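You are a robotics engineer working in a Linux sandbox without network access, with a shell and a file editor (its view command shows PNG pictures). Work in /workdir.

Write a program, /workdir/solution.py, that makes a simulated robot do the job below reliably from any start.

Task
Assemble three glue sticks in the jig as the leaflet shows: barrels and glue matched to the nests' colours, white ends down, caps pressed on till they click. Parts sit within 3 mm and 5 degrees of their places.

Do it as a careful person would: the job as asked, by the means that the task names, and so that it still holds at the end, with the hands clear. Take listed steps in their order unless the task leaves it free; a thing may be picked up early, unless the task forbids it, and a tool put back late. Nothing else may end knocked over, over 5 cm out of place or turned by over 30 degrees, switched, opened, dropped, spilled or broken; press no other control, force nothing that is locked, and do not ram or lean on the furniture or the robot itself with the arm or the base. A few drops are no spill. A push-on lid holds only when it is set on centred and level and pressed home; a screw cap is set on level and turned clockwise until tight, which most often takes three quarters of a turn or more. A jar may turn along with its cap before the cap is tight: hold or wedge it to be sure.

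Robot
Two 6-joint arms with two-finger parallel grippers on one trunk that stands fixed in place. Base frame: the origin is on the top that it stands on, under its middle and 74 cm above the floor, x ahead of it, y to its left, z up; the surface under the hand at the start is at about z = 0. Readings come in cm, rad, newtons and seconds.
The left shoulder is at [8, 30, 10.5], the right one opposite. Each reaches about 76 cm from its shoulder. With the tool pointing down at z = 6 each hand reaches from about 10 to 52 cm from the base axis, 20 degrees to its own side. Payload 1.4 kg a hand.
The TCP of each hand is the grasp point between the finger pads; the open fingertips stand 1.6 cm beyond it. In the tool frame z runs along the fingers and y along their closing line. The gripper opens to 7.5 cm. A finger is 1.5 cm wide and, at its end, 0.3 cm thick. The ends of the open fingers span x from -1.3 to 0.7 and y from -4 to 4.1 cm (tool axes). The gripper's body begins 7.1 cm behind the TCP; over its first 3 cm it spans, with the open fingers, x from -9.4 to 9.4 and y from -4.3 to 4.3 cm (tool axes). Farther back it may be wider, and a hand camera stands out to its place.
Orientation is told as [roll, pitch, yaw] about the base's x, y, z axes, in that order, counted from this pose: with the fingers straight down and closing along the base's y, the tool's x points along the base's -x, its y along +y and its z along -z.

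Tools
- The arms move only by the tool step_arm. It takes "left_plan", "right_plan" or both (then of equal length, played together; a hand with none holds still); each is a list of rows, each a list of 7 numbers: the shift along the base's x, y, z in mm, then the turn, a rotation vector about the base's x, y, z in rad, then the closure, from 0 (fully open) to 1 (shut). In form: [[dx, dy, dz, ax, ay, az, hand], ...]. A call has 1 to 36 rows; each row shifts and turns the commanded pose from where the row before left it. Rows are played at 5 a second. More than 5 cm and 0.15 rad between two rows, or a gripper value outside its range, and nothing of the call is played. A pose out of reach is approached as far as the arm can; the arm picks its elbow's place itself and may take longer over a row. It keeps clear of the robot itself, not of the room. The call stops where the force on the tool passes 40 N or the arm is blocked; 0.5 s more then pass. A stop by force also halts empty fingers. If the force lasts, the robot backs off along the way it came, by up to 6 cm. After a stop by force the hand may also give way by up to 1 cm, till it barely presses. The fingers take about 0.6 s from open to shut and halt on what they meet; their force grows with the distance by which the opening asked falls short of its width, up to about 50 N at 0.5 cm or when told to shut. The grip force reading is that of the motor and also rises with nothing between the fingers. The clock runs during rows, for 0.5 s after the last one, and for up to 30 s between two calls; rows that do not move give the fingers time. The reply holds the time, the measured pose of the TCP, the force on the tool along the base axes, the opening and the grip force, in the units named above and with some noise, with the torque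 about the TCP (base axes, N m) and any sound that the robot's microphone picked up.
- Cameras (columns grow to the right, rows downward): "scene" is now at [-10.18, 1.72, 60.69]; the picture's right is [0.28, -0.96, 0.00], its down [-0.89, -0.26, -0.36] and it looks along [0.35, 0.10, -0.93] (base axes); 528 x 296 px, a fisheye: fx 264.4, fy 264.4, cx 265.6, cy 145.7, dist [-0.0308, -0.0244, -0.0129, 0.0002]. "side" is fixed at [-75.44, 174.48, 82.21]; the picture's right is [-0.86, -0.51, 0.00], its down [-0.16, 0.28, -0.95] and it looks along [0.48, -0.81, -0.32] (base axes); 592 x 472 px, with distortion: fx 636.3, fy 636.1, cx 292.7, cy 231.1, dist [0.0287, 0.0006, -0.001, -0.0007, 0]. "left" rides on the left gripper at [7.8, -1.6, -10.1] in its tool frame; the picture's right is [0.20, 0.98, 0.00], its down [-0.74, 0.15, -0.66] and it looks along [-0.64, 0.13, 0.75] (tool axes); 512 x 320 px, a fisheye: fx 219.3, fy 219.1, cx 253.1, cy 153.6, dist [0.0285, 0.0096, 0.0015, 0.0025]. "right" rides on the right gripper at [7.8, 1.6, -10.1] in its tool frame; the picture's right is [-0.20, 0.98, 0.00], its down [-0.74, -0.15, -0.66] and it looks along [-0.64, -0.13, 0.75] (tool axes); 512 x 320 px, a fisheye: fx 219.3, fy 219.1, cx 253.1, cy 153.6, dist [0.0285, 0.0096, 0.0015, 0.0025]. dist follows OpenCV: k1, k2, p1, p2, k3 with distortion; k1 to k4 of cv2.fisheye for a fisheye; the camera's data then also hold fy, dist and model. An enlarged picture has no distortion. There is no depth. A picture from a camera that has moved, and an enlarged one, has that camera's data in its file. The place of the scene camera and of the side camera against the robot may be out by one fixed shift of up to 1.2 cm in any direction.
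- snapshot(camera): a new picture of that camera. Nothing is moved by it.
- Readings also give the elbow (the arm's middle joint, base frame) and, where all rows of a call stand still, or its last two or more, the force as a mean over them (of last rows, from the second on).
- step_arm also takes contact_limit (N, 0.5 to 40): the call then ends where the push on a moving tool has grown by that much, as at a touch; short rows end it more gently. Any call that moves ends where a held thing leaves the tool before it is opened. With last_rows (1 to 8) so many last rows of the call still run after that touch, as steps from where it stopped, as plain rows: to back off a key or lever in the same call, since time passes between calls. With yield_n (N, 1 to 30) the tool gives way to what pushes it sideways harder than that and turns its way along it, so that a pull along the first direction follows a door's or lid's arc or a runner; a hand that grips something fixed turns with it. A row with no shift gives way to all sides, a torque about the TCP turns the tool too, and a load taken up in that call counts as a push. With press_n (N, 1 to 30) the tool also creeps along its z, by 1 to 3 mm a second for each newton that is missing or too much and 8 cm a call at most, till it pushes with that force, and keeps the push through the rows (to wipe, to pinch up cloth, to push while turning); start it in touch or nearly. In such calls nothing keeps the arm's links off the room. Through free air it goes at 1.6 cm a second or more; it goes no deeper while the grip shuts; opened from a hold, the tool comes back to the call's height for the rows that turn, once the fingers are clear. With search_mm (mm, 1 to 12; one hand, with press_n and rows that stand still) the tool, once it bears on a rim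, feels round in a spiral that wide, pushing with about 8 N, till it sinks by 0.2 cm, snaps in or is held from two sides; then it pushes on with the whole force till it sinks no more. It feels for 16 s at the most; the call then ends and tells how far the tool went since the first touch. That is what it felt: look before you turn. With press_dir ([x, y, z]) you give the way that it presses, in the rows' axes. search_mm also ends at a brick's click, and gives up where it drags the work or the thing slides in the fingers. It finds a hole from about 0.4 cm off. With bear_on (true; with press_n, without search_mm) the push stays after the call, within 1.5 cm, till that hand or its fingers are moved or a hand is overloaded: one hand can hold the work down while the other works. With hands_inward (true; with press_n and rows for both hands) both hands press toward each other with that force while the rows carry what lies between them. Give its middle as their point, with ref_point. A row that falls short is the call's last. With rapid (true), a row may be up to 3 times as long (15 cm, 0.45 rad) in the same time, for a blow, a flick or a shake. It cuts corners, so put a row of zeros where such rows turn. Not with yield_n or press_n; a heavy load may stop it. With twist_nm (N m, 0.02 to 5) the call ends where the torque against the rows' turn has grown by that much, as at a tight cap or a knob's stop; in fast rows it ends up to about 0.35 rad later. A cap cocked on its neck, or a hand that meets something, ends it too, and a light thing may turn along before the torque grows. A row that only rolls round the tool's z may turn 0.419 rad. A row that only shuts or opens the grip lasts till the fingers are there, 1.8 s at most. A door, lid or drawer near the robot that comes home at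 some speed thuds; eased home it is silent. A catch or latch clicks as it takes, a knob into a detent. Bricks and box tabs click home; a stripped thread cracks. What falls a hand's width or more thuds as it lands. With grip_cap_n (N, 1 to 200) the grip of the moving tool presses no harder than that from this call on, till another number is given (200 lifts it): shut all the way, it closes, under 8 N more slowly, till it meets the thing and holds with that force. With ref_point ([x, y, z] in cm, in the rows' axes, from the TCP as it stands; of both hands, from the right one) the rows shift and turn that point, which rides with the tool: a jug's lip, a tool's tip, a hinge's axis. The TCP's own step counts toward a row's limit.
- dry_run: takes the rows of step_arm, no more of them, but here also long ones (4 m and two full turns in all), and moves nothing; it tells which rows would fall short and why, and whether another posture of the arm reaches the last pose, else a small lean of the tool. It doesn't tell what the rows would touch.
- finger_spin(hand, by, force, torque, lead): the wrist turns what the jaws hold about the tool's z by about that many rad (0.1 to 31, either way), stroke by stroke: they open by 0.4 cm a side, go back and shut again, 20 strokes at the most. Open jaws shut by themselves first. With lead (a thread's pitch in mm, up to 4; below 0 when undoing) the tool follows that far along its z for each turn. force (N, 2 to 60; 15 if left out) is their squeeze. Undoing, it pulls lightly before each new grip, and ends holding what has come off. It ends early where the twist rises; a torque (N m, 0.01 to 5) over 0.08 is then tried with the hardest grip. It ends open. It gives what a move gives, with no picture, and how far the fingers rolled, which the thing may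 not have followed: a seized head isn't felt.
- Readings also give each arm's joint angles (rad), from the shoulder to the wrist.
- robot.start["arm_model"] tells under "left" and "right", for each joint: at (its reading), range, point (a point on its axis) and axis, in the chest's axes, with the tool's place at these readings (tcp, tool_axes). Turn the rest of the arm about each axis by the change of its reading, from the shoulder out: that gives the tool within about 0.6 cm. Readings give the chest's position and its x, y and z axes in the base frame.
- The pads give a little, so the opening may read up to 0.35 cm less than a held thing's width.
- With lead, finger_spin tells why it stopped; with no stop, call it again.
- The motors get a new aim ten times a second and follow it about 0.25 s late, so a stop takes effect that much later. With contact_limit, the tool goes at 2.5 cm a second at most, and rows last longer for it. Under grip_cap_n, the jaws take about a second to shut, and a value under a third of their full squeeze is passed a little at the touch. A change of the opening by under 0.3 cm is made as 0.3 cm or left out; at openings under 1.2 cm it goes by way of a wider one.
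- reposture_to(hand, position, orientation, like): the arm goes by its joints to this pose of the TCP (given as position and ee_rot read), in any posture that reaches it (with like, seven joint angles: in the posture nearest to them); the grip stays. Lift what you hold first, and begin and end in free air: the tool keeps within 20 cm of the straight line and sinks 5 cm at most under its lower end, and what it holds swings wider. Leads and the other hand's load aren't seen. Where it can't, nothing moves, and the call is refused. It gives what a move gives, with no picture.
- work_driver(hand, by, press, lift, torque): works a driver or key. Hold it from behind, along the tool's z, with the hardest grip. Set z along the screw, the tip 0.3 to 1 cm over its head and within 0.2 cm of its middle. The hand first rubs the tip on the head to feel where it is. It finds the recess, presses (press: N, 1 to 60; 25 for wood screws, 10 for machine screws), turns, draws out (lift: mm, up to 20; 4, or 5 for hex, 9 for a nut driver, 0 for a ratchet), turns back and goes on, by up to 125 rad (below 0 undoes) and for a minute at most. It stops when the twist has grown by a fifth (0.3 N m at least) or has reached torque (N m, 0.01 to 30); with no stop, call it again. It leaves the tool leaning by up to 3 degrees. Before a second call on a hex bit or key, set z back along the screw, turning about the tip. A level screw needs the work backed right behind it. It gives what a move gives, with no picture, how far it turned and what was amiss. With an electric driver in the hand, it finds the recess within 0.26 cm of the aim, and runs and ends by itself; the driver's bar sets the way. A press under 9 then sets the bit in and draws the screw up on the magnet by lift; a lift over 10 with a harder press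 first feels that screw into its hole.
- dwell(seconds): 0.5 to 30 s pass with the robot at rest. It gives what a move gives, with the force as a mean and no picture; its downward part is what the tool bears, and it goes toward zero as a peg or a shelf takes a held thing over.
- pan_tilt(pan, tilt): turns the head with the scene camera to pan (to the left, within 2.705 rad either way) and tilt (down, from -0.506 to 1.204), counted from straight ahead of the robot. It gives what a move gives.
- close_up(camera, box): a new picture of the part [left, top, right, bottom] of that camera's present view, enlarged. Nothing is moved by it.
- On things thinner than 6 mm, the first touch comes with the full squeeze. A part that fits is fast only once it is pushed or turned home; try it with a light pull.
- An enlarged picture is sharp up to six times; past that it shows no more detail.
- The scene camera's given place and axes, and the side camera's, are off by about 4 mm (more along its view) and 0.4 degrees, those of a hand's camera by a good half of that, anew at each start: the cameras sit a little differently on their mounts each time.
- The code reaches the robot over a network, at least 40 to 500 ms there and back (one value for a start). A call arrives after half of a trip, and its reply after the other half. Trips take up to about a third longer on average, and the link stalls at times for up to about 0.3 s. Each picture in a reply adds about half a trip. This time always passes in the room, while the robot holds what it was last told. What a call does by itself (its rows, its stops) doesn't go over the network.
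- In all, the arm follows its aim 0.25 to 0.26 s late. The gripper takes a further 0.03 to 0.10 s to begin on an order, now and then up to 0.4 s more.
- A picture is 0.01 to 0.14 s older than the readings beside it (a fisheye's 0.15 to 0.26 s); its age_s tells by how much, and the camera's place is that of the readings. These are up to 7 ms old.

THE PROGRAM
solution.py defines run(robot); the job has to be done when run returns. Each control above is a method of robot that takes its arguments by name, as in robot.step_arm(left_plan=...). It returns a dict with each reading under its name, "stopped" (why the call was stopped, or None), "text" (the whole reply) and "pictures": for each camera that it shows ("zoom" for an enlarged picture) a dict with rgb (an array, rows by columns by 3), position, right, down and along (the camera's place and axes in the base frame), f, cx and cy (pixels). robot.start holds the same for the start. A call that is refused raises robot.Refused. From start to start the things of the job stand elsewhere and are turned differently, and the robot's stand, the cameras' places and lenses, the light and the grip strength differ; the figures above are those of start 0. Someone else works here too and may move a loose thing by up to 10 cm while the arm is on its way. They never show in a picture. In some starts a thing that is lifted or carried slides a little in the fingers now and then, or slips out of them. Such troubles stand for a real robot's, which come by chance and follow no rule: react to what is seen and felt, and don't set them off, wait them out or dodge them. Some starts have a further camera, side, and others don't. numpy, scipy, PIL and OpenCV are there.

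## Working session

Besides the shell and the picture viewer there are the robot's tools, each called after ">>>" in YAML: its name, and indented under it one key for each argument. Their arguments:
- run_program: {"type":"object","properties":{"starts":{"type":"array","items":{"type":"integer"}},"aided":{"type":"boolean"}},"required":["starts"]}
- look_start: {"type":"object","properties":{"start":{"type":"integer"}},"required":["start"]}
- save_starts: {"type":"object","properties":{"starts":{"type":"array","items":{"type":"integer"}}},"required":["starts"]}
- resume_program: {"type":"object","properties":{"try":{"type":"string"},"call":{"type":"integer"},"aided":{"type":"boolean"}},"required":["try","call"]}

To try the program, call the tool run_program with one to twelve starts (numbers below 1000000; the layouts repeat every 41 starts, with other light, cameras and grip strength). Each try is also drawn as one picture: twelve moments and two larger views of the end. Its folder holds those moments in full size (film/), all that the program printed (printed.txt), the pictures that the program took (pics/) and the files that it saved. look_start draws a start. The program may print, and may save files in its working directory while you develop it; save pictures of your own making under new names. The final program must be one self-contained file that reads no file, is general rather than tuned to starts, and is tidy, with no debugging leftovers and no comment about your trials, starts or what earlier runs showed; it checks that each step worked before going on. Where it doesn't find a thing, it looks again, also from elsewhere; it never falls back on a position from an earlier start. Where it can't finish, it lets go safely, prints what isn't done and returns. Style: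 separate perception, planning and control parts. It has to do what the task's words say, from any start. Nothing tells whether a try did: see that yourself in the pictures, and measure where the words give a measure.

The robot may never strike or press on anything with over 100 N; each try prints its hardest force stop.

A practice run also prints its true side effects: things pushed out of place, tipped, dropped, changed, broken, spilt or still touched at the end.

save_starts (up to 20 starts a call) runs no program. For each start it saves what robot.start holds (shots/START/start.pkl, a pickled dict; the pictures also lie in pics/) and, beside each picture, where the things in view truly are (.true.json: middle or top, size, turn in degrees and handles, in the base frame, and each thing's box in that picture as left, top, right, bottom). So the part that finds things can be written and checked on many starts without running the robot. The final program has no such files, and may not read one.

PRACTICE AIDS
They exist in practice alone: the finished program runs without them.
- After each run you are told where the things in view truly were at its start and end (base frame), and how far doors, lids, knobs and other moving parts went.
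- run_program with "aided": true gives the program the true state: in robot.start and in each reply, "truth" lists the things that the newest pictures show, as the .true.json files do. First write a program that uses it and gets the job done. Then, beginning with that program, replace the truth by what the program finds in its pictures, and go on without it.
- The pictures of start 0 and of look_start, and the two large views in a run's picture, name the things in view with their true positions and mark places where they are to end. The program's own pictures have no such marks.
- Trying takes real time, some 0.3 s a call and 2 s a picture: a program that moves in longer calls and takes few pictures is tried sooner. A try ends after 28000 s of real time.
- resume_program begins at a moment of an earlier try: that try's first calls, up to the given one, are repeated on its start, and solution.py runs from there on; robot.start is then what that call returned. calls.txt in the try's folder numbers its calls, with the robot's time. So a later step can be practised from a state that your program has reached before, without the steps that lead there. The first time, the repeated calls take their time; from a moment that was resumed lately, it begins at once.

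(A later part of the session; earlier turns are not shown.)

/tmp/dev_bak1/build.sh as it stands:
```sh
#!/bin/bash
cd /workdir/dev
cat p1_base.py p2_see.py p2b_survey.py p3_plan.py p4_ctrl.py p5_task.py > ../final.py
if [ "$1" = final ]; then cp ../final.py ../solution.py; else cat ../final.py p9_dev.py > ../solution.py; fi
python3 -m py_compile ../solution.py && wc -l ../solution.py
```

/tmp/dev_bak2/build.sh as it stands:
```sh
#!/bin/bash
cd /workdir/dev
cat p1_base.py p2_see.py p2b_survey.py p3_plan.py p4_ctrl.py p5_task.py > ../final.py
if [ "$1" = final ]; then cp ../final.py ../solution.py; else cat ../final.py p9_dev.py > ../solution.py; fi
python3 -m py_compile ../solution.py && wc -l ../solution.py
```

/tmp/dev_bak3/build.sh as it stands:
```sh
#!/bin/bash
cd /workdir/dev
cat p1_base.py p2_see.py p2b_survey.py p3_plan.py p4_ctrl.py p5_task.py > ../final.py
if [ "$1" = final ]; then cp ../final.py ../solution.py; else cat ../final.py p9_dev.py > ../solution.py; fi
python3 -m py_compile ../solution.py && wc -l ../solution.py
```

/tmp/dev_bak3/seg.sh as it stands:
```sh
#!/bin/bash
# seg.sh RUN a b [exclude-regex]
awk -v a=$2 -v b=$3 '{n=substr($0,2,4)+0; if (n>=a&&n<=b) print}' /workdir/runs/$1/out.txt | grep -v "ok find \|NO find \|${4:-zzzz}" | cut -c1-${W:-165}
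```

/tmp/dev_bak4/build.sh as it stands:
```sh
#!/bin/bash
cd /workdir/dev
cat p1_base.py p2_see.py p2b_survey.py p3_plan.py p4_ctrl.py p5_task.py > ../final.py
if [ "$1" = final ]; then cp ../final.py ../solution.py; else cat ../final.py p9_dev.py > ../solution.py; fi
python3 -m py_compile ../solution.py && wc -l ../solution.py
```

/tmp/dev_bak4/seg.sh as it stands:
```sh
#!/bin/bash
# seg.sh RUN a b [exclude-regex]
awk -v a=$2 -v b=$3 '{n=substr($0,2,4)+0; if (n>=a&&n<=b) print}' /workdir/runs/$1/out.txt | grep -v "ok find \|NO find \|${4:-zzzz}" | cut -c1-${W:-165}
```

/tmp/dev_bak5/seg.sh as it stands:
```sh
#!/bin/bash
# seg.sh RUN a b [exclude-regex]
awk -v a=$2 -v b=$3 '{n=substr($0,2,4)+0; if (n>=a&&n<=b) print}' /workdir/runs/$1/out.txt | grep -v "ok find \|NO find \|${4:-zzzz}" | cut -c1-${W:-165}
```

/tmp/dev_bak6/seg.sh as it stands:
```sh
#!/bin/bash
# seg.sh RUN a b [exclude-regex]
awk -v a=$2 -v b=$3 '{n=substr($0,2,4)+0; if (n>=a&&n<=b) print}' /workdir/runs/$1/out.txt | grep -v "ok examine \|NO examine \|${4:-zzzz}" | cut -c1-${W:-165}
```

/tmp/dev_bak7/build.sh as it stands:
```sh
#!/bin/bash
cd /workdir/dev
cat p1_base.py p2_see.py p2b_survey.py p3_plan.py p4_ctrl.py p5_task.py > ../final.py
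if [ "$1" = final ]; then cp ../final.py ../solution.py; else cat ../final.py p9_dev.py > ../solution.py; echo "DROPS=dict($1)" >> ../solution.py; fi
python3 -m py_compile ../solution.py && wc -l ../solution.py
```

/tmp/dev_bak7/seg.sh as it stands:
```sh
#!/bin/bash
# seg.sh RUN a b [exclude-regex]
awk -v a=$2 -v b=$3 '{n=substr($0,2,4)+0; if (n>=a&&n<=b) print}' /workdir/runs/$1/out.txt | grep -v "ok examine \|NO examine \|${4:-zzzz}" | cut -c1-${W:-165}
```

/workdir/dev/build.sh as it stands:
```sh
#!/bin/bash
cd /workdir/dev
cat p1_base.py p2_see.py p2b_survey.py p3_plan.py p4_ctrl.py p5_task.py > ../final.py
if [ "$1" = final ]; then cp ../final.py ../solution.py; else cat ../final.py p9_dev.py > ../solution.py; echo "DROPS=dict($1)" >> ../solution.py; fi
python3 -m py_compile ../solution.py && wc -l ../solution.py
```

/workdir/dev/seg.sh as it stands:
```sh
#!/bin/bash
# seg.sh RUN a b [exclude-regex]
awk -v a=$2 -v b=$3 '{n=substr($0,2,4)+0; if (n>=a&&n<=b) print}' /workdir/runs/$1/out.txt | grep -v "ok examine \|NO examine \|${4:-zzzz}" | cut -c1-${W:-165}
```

```bash
cd /workdir && sed -n 251,520p dev/p5_task.py; cat dev/p9_dev.py
```

```text
            if height < 0.15 or self.arm.held_up > 0.8:
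                break
            self.arm.move(self.hand_pose_for(foot + max(height - (0.45 if step < 3 else 0.8), 0) * UP, axis), 0.5)
        self.arm.relax()
        self.check_grip()
        return (origin(self.held().pose) - foot)[2]

    def rock(self):
        """Leans lightly on the part and rocks it, to ease it past an edge."""
        forces = 1.2 * heading(np.arange(13) * np.pi / 3) - 3.5 * UP
        self.arm.lean(self.arm.joints, origin(self.held().pose), forces)
        self.arm.relax()

    def insert(self, colour):
        """Lowers the lined-up part; tells whether it is well in."""
        depth = HANDLING[self.part.kind].depth
        foot = self.mouth(colour) - depth * UP
        short = self.lower(foot)
        if short > depth - 0.9:
            self.rock()
            short = self.lower(foot)
        return short < depth - 0.9 and norm((origin(self.held().pose) - foot)[:2]) < 0.7

    def press(self):
        """Presses the cap straight down, harder and harder; tells whether it snapped on."""
        arm, joints, point, snaps = self.arm, self.arm.joints, self.held().centre, self.arm.snaps
        forces = np.arange(7, 45, 3)
        for force in forces[np.logical_and.accumulate(can_press(arm.body, joints, point, forces))]:
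            if not arm.lean(joints, point, [-force * UP]) or arm.snaps > snaps:
                break
        arm.relax()
        return arm.snaps > snaps

    def leave_in(self):
        """Lets go of a part that is in its stick, of a cap after pressing it on."""
        fast = self.part.kind != "cap" or self.press() or self.press()
        self.let_go(HANDLING[self.part.kind].rise)
        if not fast:
            raise Setback("the cap has not snapped on")

    def put_in(self, colour):
        """Brings the part into or over the mouth that takes it."""
        arm, handling = self.arm, HANDLING[self.part.kind]
        under = self.bench.stick(colour) if self.part.kind == "cap" else ()
        for _ in range(4):
            self.carry_to(make_pose(self.mouth(colour) - handling.depth * UP), True, *under)
            if self.line_up(colour) and self.insert(colour):
                return
            arm.move(raised(arm.pose, max((self.mouth(colour) - origin(self.held().pose))[2] + handling.gaps[0], 0)))
        raise Setback(f"the {self.part} does not go in")

    def seen_in_seat(self, kind, colour):
        part = self.bench.seated(kind, colour)
        view = self.arm.look([part.centre, origin(part.pose) + part.shape.length * UP], 3.5)
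        return self.bench.seen_in_seat(view, kind, colour, self.arm.fingers(), self.shift)

    def set_down(self, pose, tip=0.0):
        """Carries the part to a pose on the bench or in its holder and leaves it there."""
        resting = self.part.moved_to(pose)
        self.carry_to(resting.tipped(tip).pose, False)
        self.put_down(resting, tip)

    def put_down(self, resting, tip=0.0):
        release = resting.tipped(tip).pose
        foot, axis = origin(release), axis_of(release)
        self.arm.settle(self.hand_pose_for(foot + 0.9 * UP, axis), np.zeros(3), 0.15, tries=4)
        self.lower(foot - 1.2 * UP, axis)
        self.bench.loose.append(resting)
        self.let_go(4)

    def free(self, spots):
        """Stops pushing and rises clear; a held part goes back where it came from, or to a free place."""
        self.arm.relax()
        self.part = self.part if self.part and self.fits(self.part) else None
        if origin(self.arm.pose)[2] < 22:
            self.arm.move(raised(self.arm.pose, LIFT))
        if self.part:
            for pose in [self.part.pose, *staging_poses(self.part, spots, [self.arm.chain.points[0]])]:
                with contextlib.suppress(Setback):
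                    return self.part and self.set_down(pose)
            self.lower(origin(self.held().pose) * [1, 1, 0], axis_of(self.held().pose))
            self.let_go(4)

    def let_go(self, rise):
        self.arm.open(HANDLING[self.part.kind].opening)
        self.part = None
        self.arm.move(raised(self.arm.pose, rise))


class Job:
    """The order of the work and the answers to setbacks."""
    SETBACKS = 7    # borne with one part
    STEPS = 32      # for the three parts of a kind

    def __init__(self, robot):
        self.robot, self.head = robot, Head(robot)
        self.arms = {side: Arm(robot, side) for side in ("left", "right")}
        self.lookout, self.hands = Lookout(self.head, self.arms.values()), {}
        self.clicked = set()    # colours of the sticks whose cap was heard to snap on
        self.failed_grasps = []

    @property
    def bench(self):
        return self.lookout.bench

    def prepare(self):
        """Finds the jig and the parts, and calibrates the arms."""
        for arm in self.arms.values():
            arm.follow([arm.posture(Arm.TUCKED), arm.posture(Arm.REARED)])
        for pan in (0.0, 0.3, -0.3):
            self.head.face(pan)
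            if self.lookout.find_jig():
                break
        else:
            raise Setback("the jig is not found")
        left, right = self.arms.values()
        self.hands = {"left": Hand(left, right, self.bench), "right": Hand(right, left, self.bench)}
        self.look_around()
        for hand in self.hands.values():
            hand.calibrate()
            self.stand_back()

    def stand_back(self, viewpoint=VIEWPOINTS[0]):
        self.head.face(viewpoint[0])
        for hand in self.hands.values():
            hand.park(viewpoint[1])

    def look_around(self):
        """Surveys the bench, from more than one viewpoint if a part is missing."""
        for viewpoint in VIEWPOINTS:
            self.stand_back(viewpoint)
            self.lookout.survey()
            if not self.bench.missing():
                break
        self.stand_back()

    def search_with_hands(self, kind, colour):
        """Looks from close by and from other sides for a part that the head camera does not find."""
        for hand in self.hands.values():
            if not self.bench.loose_for(kind, colour):
                hand.search(lambda: self.bench.loose_for(kind, colour))
                self.stand_back()

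    def grip_table(self, part, *without, **options):
        bodies = {side: arm.body for side, arm in self.arms.items()}
        return GripTable(bodies, part, {side: hand.obstacles(*without) for side, hand in self.hands.items()}, **options)

    def ways_to_grip(self, part, *without, in_jig=False):
        """Tables of the grips for a part: the usual ones and, where those are cramped, the snug ones."""
        options = {"in_jig": in_jig, "failed": self.failed_grasps}
        tables = [self.grip_table(part, part, *without, **options)]
        if tables[0].cost.min() > 2.5:
            tables.append(self.grip_table(part, part, *without, snug=True, **options))
        return tables

    def inspect(self, part):
        """Has a hand look along a cap that has not shown which of its ends is open."""
        part.ends_known, transfer = True, self.ways_to_grip(part)[-1].end_view()
        if np.isfinite(transfer.cost):
            self.hands[transfer.side].approach(part, transfer)

    def choose_transfer(self, kind, colour):
        """The part to take, and how."""
        bench, handling = self.bench, HANDLING[kind]
        parts, under = bench.loose_for(kind, colour), bench.stick(colour) if kind == "cap" else ()
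        if not parts:
            raise Impasse(f"no {kind} is found for the {colour} stick")
        if kind == "cap" and bench.sits_on(parts[0], colour):
            source = min(self.ways_to_grip(parts[0], *under, in_jig=True), key=lambda table: table.cost.min())
            transfer = source.cheapest()
        else:
            inside = parts[0].moved_to(make_pose(bench.nests[colour] + (handling.mouth - handling.depth) * UP))
            sources = [table for part in parts for table in self.ways_to_grip(part)]
            source, transfer = plan_transfer(sources, self.grip_table(inside, *under, in_jig=True), self.lookout.staging)
        if not np.isfinite(transfer.cost):
            raise Impasse(f"no hand can bring the {source.part} to the jig")
        return source.part, transfer

    def advance(self, kind, colour):
        """One step towards bringing a part home: a look at it, a move for a new grip, or putting it in."""
        for part in self.bench.loose_for(kind, colour):
            if not part.ends_known:
                return self.inspect(part)
        part, transfer = self.choose_transfer(kind, colour)
        try:
            self.carry_out(transfer, part, colour)
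        except Setback:
            self.failed_grasps.append(transfer.grasp)
            raise

    def carry_out(self, transfer, part, colour):
        hand, kind = self.hands[transfer.side], part.kind
        hand.shift = np.zeros(3)
        if kind == "cap" and self.bench.sits_on(part, colour):
            hand.grip(part, transfer)
        else:
            hand.take(part, transfer)
            if transfer.stage is not None:
                return hand.set_down(transfer.stage, transfer.tip)
            hand.put_in(colour)
        hand.leave_in()
        if kind == "cap":
            self.clicked.add(colour)
        seen = hand.seen_in_seat(kind, colour)
        self.stand_back()
        if not (seen and self.bench.is_home(seen, colour)):
            seen = self.lookout.seen_in_seat(kind, colour) or seen
        if seen and not self.bench.is_home(seen, colour):
            raise Setback(f"the {part} has not gone home")
        self.bench.place(kind, colour)

    def recover(self):
        """After a setback: no hand keeps pushing or holding anything."""
        for hand in self.hands.values():
            with contextlib.suppress(Setback, self.robot.Refused):
                hand.free(self.lookout.staging)

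    def check_seat(self, kind, colour):
        """A part that went missing may be in its stick; a cap there has to be pressed if it has not clicked."""
        bench = self.bench
        if bench.seated(kind, colour).key in bench.missing():
            self.stand_back()
            seen = self.lookout.seen_in_seat(kind, colour)
            if seen and (kind != "cap" or colour in self.clicked) and bench.is_home(seen, colour):
                bench.place(kind, colour)
            elif seen:
                bench.loose.append(seen)

    def assemble(self, kind):
        """Brings the parts of a kind home, in all sticks that are ready for them."""
        bench = self.bench
        ready = [colour for colour in bench.nests if len(bench.stick(colour)) == KINDS.index(kind)]
        setbacks = dict.fromkeys(sorted(ready, key=lambda colour: bench.nests[colour][1]), 0)
        for _ in range(self.STEPS):
            due = [colour for colour in setbacks if setbacks[colour] < self.SETBACKS and (kind, colour) not in bench.placed]
            if not due:
                break
            colour = min(due, key=lambda colour: (setbacks[colour] // 3, not bench.loose_for(kind, colour)))
            try:
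                self.look_around()
                self.search_with_hands(kind, colour)
                self.advance(kind, colour)
            except (Setback, self.robot.Refused) as setback:
                print(f"Setback: {setback}")
                setbacks[colour] += 3 if isinstance(setback, Impasse) else 1
                self.recover()
                with contextlib.suppress(Setback, self.robot.Refused):
                    self.check_seat(kind, colour)

    def finish(self):
        """Clears the hands and tells what is not done."""
        self.recover()
        with contextlib.suppress(Setback, self.robot.Refused):
            self.stand_back()
        placed = self.bench.placed if self.bench else {}
        undone = [f"the {kind} of the {colour} stick" for colour in HUES for kind in KINDS if (kind, colour) not in placed]
        print(f"Not done: {', '.join(undone)}." if undone else "All three glue sticks are assembled.")


def run(robot):
    job = Job(robot)
    try:
        job.prepare()
        for kind in 2 * KINDS:    # what had to be left may be within reach once the rest is out of the way
            job.assemble(kind)
    except (Setback, robot.Refused) as setback:
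        print(f"Cannot go on: {setback}")
    job.finish()


# ---------------- development wrapper (not part of the final program) ----------------
import pickle as _pk, builtins as _bi, traceback as _tb, sys as _sys
np.set_printoptions(precision=2,suppress=True,linewidth=220)
_out=open('out.txt','w');_LOG=dict(calls=[],fits=[]);_STATE=dict(n=0,t=0.0,truth=None,pic=None)
def dbg(*a): _bi.print(f"[{_STATE['n']:4d} {_STATE['t']:5.0f}]",*a,file=_out,flush=True)
def print(*a): dbg('PRINT',*a);_bi.print(f"[{_STATE['n']}]",*a)
_STD=('clock','left_','right_','chest','head pan')
class _Rec:
    def __init__(s,robot): s._r=robot;s.start=robot.start;s.Refused=robot.Refused
    def __getattr__(s,name):
        f=getattr(s._r,name)
        def call(**kw):
            drop=name=='step_arm' and _STATE.pop('drop',None)
            if drop:
                key=[k for k in kw if k.endswith('_plan')][0];rows=kw[key];k=int(len(rows)*_RNG.uniform(0.15,0.95))
                kw[key]=[row[:6]+[0.25 if i>=k else row[6]] for i,row in enumerate(rows[:k+3])];dbg('DROP',drop,'at row',k,'of',len(rows))
            r=f(**kw)
            if drop: r=dict(r,stopped='dropped on purpose')
            _STATE['n']+=1;_STATE['t']=r.get('clock',_STATE['t'])
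            if r.get('truth'): _STATE['truth']=r['truth']
            pics={k:{a:b for a,b in v.items() if a!='rgb'} for k,v in r.get('pictures',{}).items()}
            if pics: _STATE['k']=_STATE.get('k',-1)+1;_STATE['pic']=(_STATE['n'],_STATE['k'],list(pics.values())[0])
            _LOG['calls'].append((_STATE['n'],name,kw,{k:v for k,v in r.items() if k not in('pictures','arm_model')},pics))
            ex=[l for l in r['text'].split('\n') if not l.startswith(_STD) and 'joints allow' not in l and l.strip()]
            if ex and not pics: dbg('   >>',name,' | '.join(ex)[:400])
            return r
        return call
_View_init=View.__init__
def _vi(s,picture,pose,gains): _View_init(s,picture,pose,gains);s.pic=_STATE['pic'];s.gains=gains;s.truth=_STATE['truth']
View.__init__=_vi
_RM_init=RoundModel.__init__
def _ri(s,kind,colour): _RM_init(s,kind,colour);s.key=(kind,colour)
RoundModel.__init__=_ri
def _true_part(truth,kind,colour,near):
    c=[t for t in truth or [] if t['name'].endswith(kind.split()[-1]) and (colour is None or t['name'].startswith(colour))]
    return min(c,key=lambda t:norm(np.array(t['centre'])-near)) if c else None
_locate=locate
def locate(view,model,guess,blinds=(),thorough=True):
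    S=_locate(view,model,guess,blinds,thorough);key=getattr(model,'key',None) or ('jig',model.colours);who=_sys._getframe(1).f_code.co_name
    _LOG['fits'].append(dict(who=who,pic=view.pic,pose=view.pose,gains=view.gains,key=key,guess=(guess.pose,guess.pivot,guess.spread),
        blinds=[(b.normals.astype('f4'),b.offsets.astype('f4')) for b in blinds_near(view,model,guess,blinds)],result=vars(S),truth=view.truth,t=_STATE['t']))
    tw=twist_between(guess.pose,S.pose);extra=''
    if key[0]=='jig' and who=='find_jig': _STATE['J']=S.pose
    if key[0]!='jig':
        c=origin(S.pose)+model.shape.length/2*axis_of(S.pose);t=_true_part(view.truth,*key,c)
        extra=f' centre {c} tilt {np.degrees(angle_between(axis_of(S.pose),UP)):.1f}'
        if t: extra+=f" true {t['centre']} {t['tilt']}"
    if who!='examine' or S.merit>0.95: dbg(f"  {'ok ' if S.sure else 'NO '}{who} {key[0]} {key[1] if key[0]!='jig' else ''} like {S.likeness:.2f} sup {S.support:.2f} n {S.count} d {tw[:3]} {np.degrees(norm(tw[3:])):.1f}deg{extra}")
    return S
def _trace(cls,name,show=lambda s,a,r:''):
    f=getattr(cls,name)
    def g(s,*a,**k):
        try: r=f(s,*a,**k)
        except Setback as e: dbg(f'{name} raised',e);raise
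        dbg(name,show(s,a,r));return r
    setattr(cls,name,g)
_trace(Lookout,'find_jig',lambda s,a,r:(r,s.bench and origin(s.bench.jig),s.bench and round(s.bench.jig[1,0],4),s.bench and s.bench.jig_model.colours,s.head.camera.gains,origin(s.head.error)))
_trace(Lookout,'survey',lambda s,a,r:(f'leaflet {None if s.bench.leaflet is None else np.r_[origin(s.bench.leaflet)[:2],np.degrees(s.bench.leaflet[1,0])]} spots {len(s.staging)} '+'; '.join(f'{p} {p.centre.round(1)}' for p in s.bench.loose)))
_trace(Hand,'calibrate',lambda s,a,r:(np.degrees(s.arm.calibration.values[:6]),s.arm.camera.gains))
_trace(Hand,'take',lambda s,a,r:f'{s.arm.side} {a[0]} cost {a[1].cost:.1f} w {s.arm.width} gamma {np.degrees(angle_between(-axis_of(s.in_tool),UP)):.0f} in_tool {origin(s.in_tool)}')
_trace(Hand,'line_up',lambda s,a,r:f'off {origin(s.held().pose)-s.mouth(a[0])} tilt {np.degrees(angle_between(axis_of(s.held().pose),UP)):.1f} shift {s.shift} in_tool {origin(s.in_tool)}')
_trace(Hand,'lower',lambda s,a,r:f'{s.part.kind} {"set down" if a[0][2]<1.5 else "insert"} short {r:.2f} off {origin(s.held().pose)-a[0]} F {s.arm.read("force")}')
_trace(Hand,'rock',lambda s,a,r:f'foot {origin(s.held().pose)}')
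_trace(Hand,'press',lambda s,a,r:f'{r} foot {origin(s.held().pose)-s.shift} Fmax {max(c[3][s.arm.side+"_force"][2] for c in _LOG["calls"][-18:] if c[1]=="step_arm")} F {s.arm.read("force")}')
_trace(Hand,'set_down',lambda s,a,r:f'{origin(a[0])} {axis_of(a[0])}')
_trace(Bench,'place',lambda s,a,r:f'{a[0]} {a[1]}')
_trace(Job,'check_seat',lambda s,a,r:f'{a[0]} {a[1]}')
_trace(Job,'choose_transfer',lambda s,a,r:f'{r[0]} {r[0].centre} {r[1].side} cost {r[1].cost:.1f} stage {None if r[1].stage is None else (origin(r[1].stage),axis_of(r[1].stage),r[1].tip)}')
_trace(Job,'inspect',lambda s,a,r:f'{a[0].centre} axis {axis_of(a[0].pose)}')
_ceo=cap_end_is_open
def cap_end_is_open(view,face,blinds):
    r=_ceo(view,face,blinds)
    if r is not False: dbg('    end open?',r,origin(face),f'cos {abs(unit(view.eye-origin(face))@axis_of(face)):.2f}')
    return r
_settle=Arm.settle
def _st(s,target,point,*a,**k):
    n=_STATE['n'];_settle(s,target,point,*a,**k);dbg('    settle',_STATE['n']-n,'calls, off mm',10*(carry(s.pose,[point])-carry(target,[point]))[0],f'{np.degrees(norm(s.miss(target)[3:])):.1f}deg')
Arm.settle=_st
_travel=Hand.travel
def _tv(s,joints):
    if s.part and DROPS.get(s.part.kind) and _sys._getframe(2).f_code.co_name=='put_in':
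        mark=(s.part.kind,len(s.bench.placed))
        if mark not in _STATE: _STATE[mark]=1;DROPS[s.part.kind]-=1;_STATE['drop']=str(s.part);_STATE['blind']=1
    try: _travel(s,joints)
    finally: _STATE.pop('drop',None)
Hand.travel=_tv
_trace(Hand,'search',lambda s,a,r:s.arm.side+' '+'; '.join(f'{p} {p.centre.round(1)}' for p in s.bench.loose))
_fm=Survey.find_missing
def _fmx(s):
    if not (DROPS.get('blind') and _STATE.get('blind') and s.camera.name=='scene'): _fm(s)
    if not s.bench.missing(): _STATE['blind']=0
Survey.find_missing=_fmx
_run=run
def run(robot):
    global _RNG;_RNG=np.random.default_rng(int(abs(sum(robot.start['left_position']))*1e4))
    _LOG['start']={k:v for k,v in robot.start.items() if k!='pictures'};_LOG['start']['pictures']={k:{a:(b if a!='rgb' else np.zeros(np.shape(b)[:2]+(0,))) for a,b in v.items()} for k,v in robot.start['pictures'].items()}
    try: _run(_Rec(robot))
    except Exception:
        dbg(_tb.format_exc());_bi.print(_tb.format_exc()[-900:])
    finally: _pk.dump(_LOG,open('log.pkl','wb'))
```

```bash
cd /workdir && cp -r dev /tmp/dev_bak8 && dev/build.sh final && grep -n "PRINT\|DROP" runs/028_start156/out.txt | cut -c1-170; echo; grep -n "PRINT\|DROP" runs/028_start160/out.txt | cut -c1-170; echo;  grep -n "PRINT\|DROP" runs/028_start161/out.txt | cut -c1-170
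```

```text
2111 ../solution.py
257:[  54   182] PRINT Setback: the blue barrel is not where it was
268:[  70   230] PRINT Setback: the fingers do not get hold of the purple barrel
295:[ 137   362] DROP blue barrel at row 21 of 24
296:[ 138   368] PRINT Setback: the left arm was stopped on its way: dropped on purpose
410:[ 356   719] DROP blue core at row 5 of 12
412:[ 357   722] PRINT Setback: the left arm was stopped on its way: dropped on purpose
527:[ 562   974] PRINT Setback: the blue core does not go in
637:[ 778  1272] PRINT Setback: the blue core does not go in
709:[ 899  1448] DROP cap at row 11 of 14
711:[ 900  1452] PRINT Setback: the left arm was stopped on its way: dropped on purpose
865:[1073  1739] PRINT All three glue sticks are assembled.

36:[  35   114] DROP blue barrel at row 5 of 22
38:[  36   121] PRINT Setback: the left arm was stopped on its way: dropped on purpose
86:[ 114   304] PRINT Setback: the blue barrel has slipped out of the fingers
98:[ 130   342] PRINT Setback: the yellow barrel has slipped out of the fingers
185:[ 283   691] DROP blue core at row 8 of 12
187:[ 284   695] PRINT Setback: the left arm was stopped on its way: dropped on purpose
262:[ 410   912] DROP cap at row 7 of 19
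264:[ 411   917] PRINT Setback: the right arm was stopped on its way: dropped on purpose
330:[ 531  1149] PRINT Setback: the place for the cap is not seen
352:[ 565  1253] PRINT Setback: the place for the cap is not seen
385:[ 647  1413] PRINT Setback: the cap has not snapped on
398:[ 674  1457] PRINT All three glue sticks are assembled.

44:[  37   126] PRINT Setback: the fingers do not get hold of the blue barrel
80:[ 101   281] DROP blue barrel at row 11 of 29
82:[ 102   286] PRINT Setback: the left arm was stopped on its way: dropped on purpose
142:[ 240   613] PRINT Setback: the blue barrel is not where it was
151:[ 286   759] PRINT Setback: no barrel is found for the blue stick
160:[ 330   898] PRINT Setback: no barrel is found for the blue stick
173:[ 359   965] DROP purple core at row 19 of 22
175:[ 360   971] PRINT Setback: the right arm was stopped on its way: dropped on purpose
235:[ 486  1290] DROP cap at row 8 of 15
237:[ 487  1293] PRINT Setback: the right arm was stopped on its way: dropped on purpose
337:[ 637  1626] PRINT Setback: the blue barrel is not where it was
346:[ 680  1759] PRINT Setback: no barrel is found for the blue stick
355:[ 721  1898] PRINT Setback: no barrel is found for the blue stick
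358:[ 723  1898] PRINT Not done: the barrel of the blue stick, the core of the blue stick, the cap of the blue stick.
```

```bash
cd /workdir && W=190 dev/seg.sh 028_start156 300 520 "examine\|settle\|find_in_fingers" | head -90
```

```text
[ 300   642] survey leaflet [40.11 24.89  4.3 ] spots 8 yellow core [17.6 -5.1  4.7]; purple core [ 20.4 -10.4   4.6]; blue core [14.9  0.3  4.7]; cap [ 32.1 -11.6   1.7]; cap [31.6 -5.6  1.
[ 300   642] choose_transfer yellow barrel [15.93 19.83  1.65] left cost 3.7 stage None
[ 303   651]   ok sight barrel yellow like 1.00 sup 0.94 n 187 d [ 0.06  0.09 -0.07] 1.3deg centre [15.95 19.96  1.68] tilt 88.9 true [16.3, 20.5, 1.7] 90
[ 305   652]   ok sight barrel yellow like 1.00 sup 0.94 n 189 d [-0.01  0.07  0.03] 0.3deg centre [15.96 20.01  1.73] tilt 88.8 true [16.3, 20.5, 1.7] 90
[ 310   659] take left yellow barrel cost 3.7 w 3.15 gamma 71 in_tool [4.55 0.1  2.25]
[ 313   670]   ok find_mouth jig  like 0.07 sup 0.85 n 186 d [ 0.09  0.43 -0.23] 1.5deg
[ 319   675]   ok find_mouth jig  like 0.63 sup 0.87 n 227 d [ 0.07  0.04 -0.12] 1.5deg
[ 325   679]   ok find_mouth jig  like 0.81 sup 0.83 n 165 d [ 0.2   0.07 -0.05] 1.4deg
[ 334   686]   ok find_mouth jig  like 0.75 sup 0.83 n 177 d [ 0.09 -0.01 -0.24] 1.3deg
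[ 337   690] line_up off [ 0.01 -0.    0.6 ] tilt 0.3 shift [-0.09  0.23 -0.08] in_tool [4.61 0.14 2.21]
[ 341   694] lower barrel insert short -0.01 off [-0.    0.04 -0.01] F [0.2 0.7 0.5]
[ 344   696]   ok seen_in_seat barrel yellow like 0.65 sup 0.89 n 118 d [-0.04  0.26  0.11] 1.0deg centre [27.87 27.58  6.42] tilt 1.0 true [28.0, 27.5, 6.4] 0
[ 345   700] place barrel yellow
[ 346   700] survey leaflet [40.11 24.89  4.3 ] spots 13 yellow core [17.6 -5.1  4.7]; purple core [ 20.4 -10.4   4.6]; blue core [14.9  0.3  4.7]; cap [ 32.1 -11.6   1.7]; cap [31.6 -5.6  1
[ 346   700] choose_transfer blue core [14.94  0.26  4.72] left cost 0.1 stage None
[ 349   709]   ok sight core blue like 1.00 sup 0.97 n 169 d [ 0.09 -0.73  0.56] 1.2deg centre [15.05 -0.38  5.27] tilt 1.0 true [15.2, 0.4, 4.8] 0
[ 351   710]   ok sight core blue like 0.97 sup 0.98 n 170 d [ 0.09 -0.08  0.08] 0.3deg centre [15.13 -0.44  5.35] tilt 1.2 true [15.2, 0.4, 4.8] 0
[ 356   719] take left blue core cost 0.1 w 2.3 gamma 30 in_tool [2.81 0.15 5.08]
[ 356   719] DROP blue core at row 5 of 12
[ 357   722]    >> step_arm heard: thud
[ 357   722] PRINT Setback: the left arm was stopped on its way: dropped on purpose
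[ 360   725]   NO seen_in_seat core blue like 0.54 sup 0.42 n 21 d [ 0.   -0.06 -0.07] 0.2deg centre [27.85 12.12  7.73] tilt 0.2 true [31.5, 1.5, 1.2] 90
[ 360   725] check_seat core blue
[ 362   725] survey leaflet [40.11 24.89  4.3 ] spots 12 yellow core [17.6 -5.1  4.7]; purple core [ 20.4 -10.4   4.6]; cap [ 32.1 -11.6   1.7]; cap [31.6 -5.6  1.8]; cap [ 32.5 -17.6   1.7]
[ 362   725] choose_transfer purple core [ 20.4  -10.45   4.59] left cost 0.2 stage None
[ 365   740]   ok sight core purple like 0.78 sup 0.85 n 112 d [ 0.36 -0.69  1.11] 1.3deg centre [ 20.76 -11.04   5.7 ] tilt 1.1 true [20.7, -10.2, 4.8] 0
[ 368   742]   ok sight core purple like 0.81 sup 0.88 n 122 d [0.23 0.03 0.12] 0.4deg centre [ 20.99 -10.99   5.83] tilt 1.4 true [20.7, -10.2, 4.8] 0
[ 373   750] take left purple core cost 0.2 w 2.3 gamma 29 in_tool [2.96 0.16 5.26]
[ 376   755]   ok find_mouth barrel purple like 0.79 sup 0.78 n 164 d [0.16 0.38 0.16] 0.1deg centre [28.08 20.07  6.56] tilt 0.1 true [28.0, 20.0, 6.4] 0
[ 380   759]   ok find_mouth barrel purple like 0.71 sup 0.80 n 144 d [ 0.   -0.01 -0.02] 0.2deg centre [28.06 20.07  6.55] tilt 0.2 true [28.0, 20.0, 6.4] 0
[ 385   763]   ok find_mouth barrel purple like 0.70 sup 0.80 n 136 d [-0.01 -0.08 -0.02] 0.1deg centre [28.01 19.99  6.53] tilt 0.1 true [28.0, 20.0, 6.4] 0
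[ 394   770]   ok find_mouth barrel purple like 0.69 sup 0.80 n 135 d [ 0.03  0.06 -0.  ] 0.1deg centre [28.02 20.05  6.52] tilt 0.1 true [28.0, 20.0, 6.4] 0
[ 394   770] line_up off [-0.02 -0.06  0.54] tilt 0.4 shift [0.08 0.36 0.12] in_tool [2.97 0.17 5.28]
[ 400   776] lower core insert short 0.08 off [-0.02 -0.04  0.08] F [-3.2  0.3 -2.9]
[ 403   779]   ok seen_in_seat core purple like 0.10 sup 0.96 n 50 d [ 0.08 -0.   -0.03] 0.3deg centre [28.1  20.03  7.9 ] tilt 0.3 true [28.1, 20.0, 7.8] 0
[ 404   783] place core purple
[ 405   783] survey leaflet [40.11 24.89  4.3 ] spots 13 yellow core [17.6 -5.1  4.7]; cap [ 32.1 -11.6   1.7]; cap [31.6 -5.6  1.8]; cap [ 32.5 -17.6   1.7]; blue core [31.   1.2  1.5]
[ 405   783] choose_transfer blue core [30.95  1.17  1.54] right cost 3.5 stage None
[ 408   790]   ok sight core blue like 0.96 sup 0.79 n 137 d [ 0.15  0.11 -0.55] 1.0deg centre [31.11  1.29  0.92] tilt 91.9 true [31.5, 1.5, 1.2] 90
[ 410   792]   ok sight core blue like 0.97 sup 0.80 n 139 d [0.17 0.05 0.21] 0.7deg centre [31.28  1.32  1.18] tilt 91.2 true [31.5, 1.5, 1.2] 90
[ 418   802] take right blue core cost 3.5 w 2.3 gamma 94 in_tool [5.76 0.17 0.25]
[ 423   808]   NO find_mouth barrel blue like 0.00 sup 0.21 n 6 d [-0.19 -0.02  0.94] 0.1deg centre [27.66 12.16  7.34] tilt 0.1 true [28.0, 12.5, 6.4] 0
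[ 429   819]   NO find_mouth barrel blue like 0.28 sup 1.00 n 17 d [-0.03  0.14 -0.86] 0.1deg centre [27.82 12.33  5.54] tilt 0.1 true [28.0, 12.5, 6.4] 0
[ 431   824]   ok find_mouth barrel blue like 0.51 sup 0.73 n 75 d [ 0.26  0.08 -0.55] 0.8deg centre [28.15 12.32  5.85] tilt 0.8 true [28.0, 12.5, 6.4] 0
[ 443   832] line_up off [1.23 1.65 1.86] tilt 12.4 shift [ 0.34  0.19 -0.55] in_tool [ 5.04 -0.2   2.3 ]
[ 451   838]   NO find_mouth barrel blue like 0.53 sup 0.76 n 22 d [-0.15  0.16 -0.07] 0.2deg centre [28.05 12.52  5.78] tilt 0.2 true [28.0, 12.5, 6.4] 0
[ 459   852]   ok find_mouth barrel blue like 0.63 sup 0.80 n 40 d [-0.02  0.25 -0.12] 0.4deg centre [28.21 12.63  5.74] tilt 0.4 true [28.0, 12.5, 6.4] 0
[ 465   861]   ok find_mouth barrel blue like 0.59 sup 0.63 n 52 d [-0.2   0.06 -0.07] 0.4deg centre [28.08 12.71  5.66] tilt 0.4 true [28.0, 12.5, 6.4] 0
[ 471   869]   ok find_mouth barrel blue like 0.58 sup 0.70 n 59 d [-0.07 -0.06  0.03] 0.6deg centre [28.08 12.7   5.69] tilt 0.6 true [28.0, 12.5, 6.4] 0
[ 471   869] line_up off [-0.02  0.06  0.74] tilt 1.2 shift [ 0.28  0.55 -0.71] in_tool [ 5.12 -0.27  1.91]
[ 474   873] lower core insert short 3.80 off [0.02 0.15 3.8 ] F [-0.6 -0.4 -1. ]
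[ 477   879] rock foot [28.2  12.56 11.72]
[ 480   881] lower core insert short 3.81 off [0.27 0.06 3.81] F [0.1 1.3 0.7]
[ 488   884]   NO find_mouth barrel blue like 0.58 sup 0.94 n 29 d [0.21 0.17 0.07] 0.4deg centre [28.37 12.9   5.76] tilt 0.4 true [28.0, 12.5, 6.4] 0
[ 498   901]   ok find_mouth barrel blue like 0.63 sup 0.74 n 39 d [-0.1  -0.07  0.03] 0.7deg centre [28.08 12.67  5.72] tilt 0.7 true [28.0, 12.5, 6.4] 0
[ 507   910]   ok find_mouth barrel blue like 0.63 sup 0.66 n 55 d [-0.05 -0.08 -0.08] 0.5deg centre [28.14 12.61  5.64] tilt 0.5 true [28.0, 12.5, 6.4] 0
[ 507   910] line_up off [-0.05 -0.01  0.66] tilt 0.6 shift [ 0.34  0.44 -0.76] in_tool [ 5.2  -0.25  1.87]
[ 508   912] lower core insert short 3.73 off [-0.13 -0.01  3.73] F [-1.1 -2.6 -1.3]
[ 511   918] rock foot [28.15 12.26 11.64]
[ 514   920] lower core insert short 3.73 off [0.05 0.1  3.73] F [-0.3 -0.4 -1.3]
```

```bash
cd /workdir && cat dev/t_tight.py; grep -n "survey leaflet\|choose_transfer\|PRINT\|DROP" runs/028_start154/out.txt | tail -12 | cut -c1-200;  grep -n "survey leaflet\|choose_transfer\|PRINT\|DROP" runs/028_start159/out.txt | tail -12 | cut -c1-200; ls runs/028_start154 runs/028_start154/film | head -30
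```

```text
# densest search for grips of a stuck part: python3 dev/t_tight.py RUN:n ...
exec(open('/workdir/dev/t_hand.py').read().rsplit("if __name__",1)[0])
def stuck(g,n):
    job,L,run=rebuild_job(g,n);f=[f for f in L['fits'] if f['who'] in('examine','sight') and f['pic'][0]<=n and Sighting(**f['result']).merit>1.0]
    line=[l for l in open(run+'/out.txt') if '] survey' in l and int(l[1:5])<=n][-1];c=np.array(re.findall(r'cap \[(.*?)\]',line)[-1].split(),float)
    P=[Part('cap',None,x['result']['pose']) for x in f if x['key'][0]=='cap'];p=min(P,key=lambda p:norm(p.centre-c));job.bench.loose=[p]
    T=[t for c in L['calls'] if c[0]<=n for t in c[3].get('truth') or [] if 'cap' in t['name'] and 'tray' not in t['name'] and norm(np.array(t['centre'])-p.centre)<2.5][-1]
    print(g,p.centre,axis_of(p.pose),'true',T['centre'],T['tilt'],'jig',origin(job.bench.jig),'leaflet',origin(job.bench.leaflet))
    return job,p
if __name__=='__main__':
  for a in sys.argv[1:]:
    g,n=a.split(':');job,p=stuck(g,int(n));rnd=np.random.default_rng(0)
    for side,hand in job.hands.items():
        body=hand.arm.body;obs=hand.obstacles(p)
        for name,depth in (('grip',0.7),('shallow',1.2)):
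            spin=rnd.uniform(0,2*np.pi,30000);tilt=rnd.uniform(-np.pi,np.pi,30000)
            poses=p.pose@make_pose(1.45*UP,turn(np.outer(spin,UP)))@make_pose(rotation=tool_rotation(0*tilt,tilt))@make_pose(-depth*UP)
            poses=poses[axis_of(poses)[:,2]<-0.2];J=body.calibration.joints_for(poses);ok=body.calibration.chain.margin(J)>0.05;poses,J=poses[ok],J[ok]
            if not len(J): print('  ',side,'no ik');continue
            gap=body.clearance(J,obs,(4.5,3.6));sl=np.abs(poses[:,2,1]);o=''
            for lim in (0.3,0.5,0.7):
                k=np.where(sl<lim,gap,-99).argmax();o+=f' | slant<{lim}: gap {gap[k]:.2f} z{axis_of(poses[k])} y{poses[k][:3,1]}'
            print('  ',side,name,o)
303:[ 436   750] choose_transfer raised no hand can bring the cap to the jig
304:[ 436   750] PRINT Setback: no hand can bring the cap to the jig
306:[ 437   750] survey leaflet [46.38  6.5   8.11] spots 14 cap [27.9  5.9  1.2]
307:[ 437   750] choose_transfer raised no hand can bring the cap to the jig
308:[ 437   750] PRINT Setback: no hand can bring the cap to the jig
310:[ 438   750] survey leaflet [46.38  6.5   8.11] spots 14 cap [27.9  5.9  1.2]
311:[ 438   750] choose_transfer raised no hand can bring the cap to the jig
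312:[ 438   750] PRINT Setback: no hand can bring the cap to the jig
314:[ 439   750] survey leaflet [46.38  6.5   8.11] spots 14 cap [27.9  5.9  1.2]
315:[ 439   750] choose_transfer raised no hand can bring the cap to the jig
316:[ 439   750] PRINT Setback: no hand can bring the cap to the jig
318:[ 439   750] PRINT Not done: the cap of the yellow stick.
498:[ 587  1054] choose_transfer raised no hand can bring the cap to the jig
499:[ 587  1054] PRINT Setback: no hand can bring the cap to the jig
501:[ 588  1054] survey leaflet [45.35 -9.74 -3.73] spots 19 cap [26.5 -4.2  2.1]
502:[ 588  1054] choose_transfer raised no hand can bring the cap to the jig
503:[ 588  1054] PRINT Setback: no hand can bring the cap to the jig
505:[ 589  1054] survey leaflet [45.35 -9.74 -3.73] spots 19 cap [26.5 -4.2  2.1]
506:[ 589  1054] choose_transfer raised no hand can bring the cap to the jig
507:[ 589  1054] PRINT Setback: no hand can bring the cap to the jig
509:[ 590  1054] survey leaflet [45.35 -9.74 -3.73] spots 19 cap [26.5 -4.2  2.1]
510:[ 590  1054] choose_transfer raised no hand can bring the cap to the jig
511:[ 590  1054] PRINT Setback: no hand can bring the cap to the jig
513:[ 590  1054] PRINT Not done: the cap of the blue stick.
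runs/028_start154:
calls.txt
film
film.png
log.pkl
out.txt
pics
printed.txt
solution.py

runs/028_start154/film:
00_0s.png
01_53s.png
02_110s.png
03_150s.png
04_227s.png
05_330s.png
06_441s.png
07_548s.png
08_639s.png
09_728s.png
10_840s.png
11_900s.png
```

```bash
cd /workdir && W=200 dev/seg.sh 028_start154 395 437 "settle\|find_in_fingers" | tail -32; cat dev/t_hand.py; cat dev/multi.py
```

```text
[ 398   708] take right cap cost 2.7 w 3.42 gamma 25 in_tool [0.82 0.23 2.1 ]
[ 401   713]   ok find_mouth filled barrel purple like 0.59 sup 0.60 n 122 d [-0.2   0.19  0.05] 0.1deg centre [28.76  9.52  6.75] tilt 0.1 true [28.0, 10.0, 6.4] 0
[ 410   722]   ok find_mouth filled barrel purple like 0.65 sup 0.64 n 116 d [-0.04  0.03  0.03] 0.2deg centre [28.73  9.52  6.78] tilt 0.2 true [28.0, 10.0, 6.4] 0
[ 417   729]   ok find_mouth filled barrel purple like 0.56 sup 0.62 n 66 d [-0.    0.02  0.02] 0.3deg centre [28.77  9.51  6.8 ] tilt 0.3 true [28.0, 10.0, 6.4] 0
[ 417   729] line_up off [-0.07  0.01  0.42] tilt 0.6 shift [-0.17  0.16  0.1 ] in_tool [0.69 0.26 2.13]
[ 422   735] lower cap insert short 0.10 off [0.07 0.01 0.1 ] F [1.5 2.6 2.3]
[ 427   740]    >> step_arm heard: snap
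[ 429   743] press True foot [29.07  9.54 10.05] Fmax 19.7 F [3.6 4.3 4.3]
[ 432   745]   ok seen_in_seat cap None like -0.31 sup 0.92 n 71 d [-0.    0.05 -0.18] 0.6deg centre [28.8   9.56 11.42] tilt 0.6 true [28.0, 10.0, 11.5] 0
[ 433   750] place cap purple
[ 434   750] survey leaflet [46.38  6.5   8.11] spots 14 cap [27.9  5.9  1.2]
[ 434   750] choose_transfer raised no hand can bring the cap to the jig
[ 434   750] PRINT Setback: no hand can bring the cap to the jig
[ 434   750] check_seat cap yellow
[ 435   750] survey leaflet [46.38  6.5   8.11] spots 14 cap [27.9  5.9  1.2]
[ 435   750] choose_transfer raised no hand can bring the cap to the jig
[ 435   750] PRINT Setback: no hand can bring the cap to the jig
[ 435   750] check_seat cap yellow
[ 436   750] survey leaflet [46.38  6.5   8.11] spots 14 cap [27.9  5.9  1.2]
[ 436   750] choose_transfer raised no hand can bring the cap to the jig
[ 436   750] PRINT Setback: no hand can bring the cap to the jig
[ 436   750] check_seat cap yellow
[ 437   750] survey leaflet [46.38  6.5   8.11] spots 14 cap [27.9  5.9  1.2]
[ 437   750] choose_transfer raised no hand can bring the cap to the jig
[ 437   750] PRINT Setback: no hand can bring the cap to the jig
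[ 437   750] check_seat cap yellow
# python3 dev/t_hand.py RUN:n:kind:colour ...   replays a survey of any camera at snapshot n
exec(open('/workdir/dev/show.py').read().split("if __name__")[0]);exec(load_parts('p4_ctrl','p5_task'))
class R: pass
def rebuild_job(g,n):
    run='/workdir/runs/'+g;L=pickle.load(open(run+'/log.pkl','rb'));r=R();r.start=L['start'];C={c[0]:c for c in L['calls']}
    for p in r.start['pictures'].values(): p['rgb']=np.full(p['rgb'].shape[:2]+(3,),128,'u1')
    job=Job(r);fj=[f for f in L['fits'] if f['who']=='find_jig'][-1];sp=fj['result']['pose'];jig=level_frame(origin(sp),sp[:3,0]);job.head.error=make_pose(origin(jig)-origin(sp))
    b=job.lookout.bench=Bench(jig,JigModel(fj['key'][1]),[a.chain.points[0] for a in job.arms.values()])
    for f in L['fits']:
        c=C[f['pic'][0]];cam=c[2].get('camera');S=Sighting(**f['result'])
        (job.arms[cam].camera if cam in job.arms else job.head.camera).gains=f['gains']
        if f['who']=='calibrate' and S.sure and S.support>0.7:
            a=job.arms[cam];a.reading=[x for x in L['calls'] if x[0]<=c[0] and a.side+'_joint angles' in x[3]][-1][3]
            a.calibration.add(a.joints,a.camera_as_read,jig@inverse(S.pose)@f['pose'],S.covariance)
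    for a in job.arms.values(): a.reading=[x for x in L['calls'] if x[0]<=n and a.side+'_joint angles' in x[3]][-1][3]
    left,right=job.arms.values();job.hands={'left':Hand(left,right,b),'right':Hand(right,left,b)}
    for l in open(run+'/out.txt'):
        m=re.match(r'\[ *(\d+) +\d+\] (place (\w+) (\w+)|survey leaflet \[(.*?)\])',l)
        if m and int(m.group(1))<=n:
            if m.group(3): b.place(m.group(3),m.group(4))
            else: x,y,yaw=map(float,m.group(5).split());b.leaflet=level_poses(np.array([x,y,np.radians(yaw)]))
    return job,L,run
import re
class Cam:
    def __init__(s,cam,pics,files,k):
        s.name=cam.name;s.gains=cam.gains;rd=lambda k:cv2.imread(files[k])[:,:,::-1].copy();mk=lambda k:cam._view(dict(list(pics[k][4].values())[0],rgb=rd(k)))
        s.raw=rd(k);s.v=mk(k);s.z=[]
        for j in range(k+1,len(pics)):
            if pics[j][1]!='close_up' or pics[j][0]!=pics[j-1][0]+1 or pics[j][2]['camera']!=cam.name: break
            s.z.append(mk(j))
    def whole(s): return s.v
    def close_up(s,pose,pts,m):
        p=np.array(pts[0]);z=[v for v in s.z if v.lens.covers(v.project(p),90)]
        if z: return min(z,key=lambda v:norm(v.project(p)-264))
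        v=s.v;loc=carry(inverse(v.pose),[p])[0];f=264/(m/norm(loc));R=swing(UP,loc);g=np.stack(np.meshgrid(np.arange(528),np.arange(528)),-1)
        px=v.lens.project(np.concatenate([(g-264)/f,np.ones((528,528,1))],-1)@R.T);im=cv2.remap(s.raw,px.astype('f4'),None,cv2.INTER_CUBIC);print('   (synthetic zoom)')
        return View(dict(rgb=im,f=f,cx=264,cy=264),v.pose@make_pose(rotation=R),s.gains)
_loc=locate;ims=[]
def locate(v,m,g,b=(),thorough=True):
    S=_loc(v,m,g,b,thorough);c=origin(S.pose)+m.shape.length/2*axis_of(S.pose)
    if os.environ.get('V'): print(f'   fit {c} axis {axis_of(S.pose)} like {S.likeness:.2f} sup {S.support:.2f} n {S.count}')
    if S.sure or os.environ.get('ALL'): ims.append(overlay(v,[(m,S.pose,(0,0,255))],b,330,f'{S.merit:.2f}'))
    return S
def survey_of(g,n):
    job,L,run=rebuild_job(g,n);pics=[c for c in L['calls'] if c[4]];k=max(k for k,c in enumerate(pics) if c[0]<=n and c[1]=='snapshot');c=pics[k];name=c[2]['camera']
    cam=Cam(job.arms[name].camera if name in job.arms else job.head.camera,pics,pic_files(run),k)
    return job,Survey(cam,job.bench,robot_solids(*job.arms.values())),c
if __name__=='__main__':
  for a in sys.argv[1:]:
    g,n,kind,colour=a.split(':');job,sv,c=survey_of(g,int(n));T=[t for t in c[3].get('truth',[]) if t['name'].endswith(kind) and t['name'].startswith(colour)]
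    print(a,[(t['centre'],t['tilt'],t.get('yaw')) for t in T])
    for t in T[:1]: print('  hidden by',[i for i,s in enumerate(sv.blinds()) if s.hides(sv.whole.eye,np.array([t['centre']]),0.08)[0]],'eye',sv.whole.eye)
    print('  rough',[p.centre for p in likely_parts(sv.whole,kind,colour or None,job.bench.spots(.8,sv.whole.eye),sv.blinds(),5)])
    cc=sv.find(kind,colour or None);m,p=cc.merit,cc.part;print('  ->',round(m,2),p and (p.centre,axis_of(p.pose)))
  if ims: sheet(ims[:12],4)
# python3 dev/multi.py size cols run:n[:who][,n] ...   (R=1 refits)
exec(open('/workdir/dev/show.py').read().split("if __name__")[0])
size,cols=int(sys.argv[1]),int(sys.argv[2]);ims=[]
for a in sys.argv[3:]:
    g,ns,*who=a.split(':');run,L=load_run(g+'*' if '_' not in g else g)
    ex=[r for r in glob.glob('/workdir/runs/'+g)]
    if ex: run=ex[0];L=pickle.load(open(run+'/log.pkl','rb'))
    for n in map(int,ns.split(',')):
        fs=[f for f in L['fits'] if f['pic'][0]==n and (not who or f['who'].startswith(who[0]))]
        if not fs:
            ks=[c[0] for c in L['calls'] if c[4]];k=min(range(len(ks)),key=lambda k:abs(ks[k]-n));im=cv2.imread(pic_files(run)[k]);s=size/max(im.shape[:2]);im=cv2.resize(im,None,fx=s,fy=s,interpolation=cv2.INTER_AREA);o=np.zeros((size,size,3),'u1');o[:im.shape[0],:im.shape[1]]=im[:size,:size];cv2.putText(o,str(ks[k]),(3,13),0,0.45,(0,0,255));ims.append(o);continue
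        f=max(fs,key=lambda f:Sighting(**f['result']).merit) if fs[0]['who']=='find' else fs[0]
        v,m,gg,bl=rebuild(run,f);S=locate(v,m,gg,bl) if os.environ.get('R') else Sighting(**f['result'])
        ims.append(overlay(v,[(m,S.pose,(0,0,255) if S.sure else (255,0,255))],bl,size,f"{g[4:]} {n} {f['who']}\nl{S.likeness:.2f} s{S.support:.2f} n{S.count}"))
sheet(ims,min(cols,len(ims)))
```

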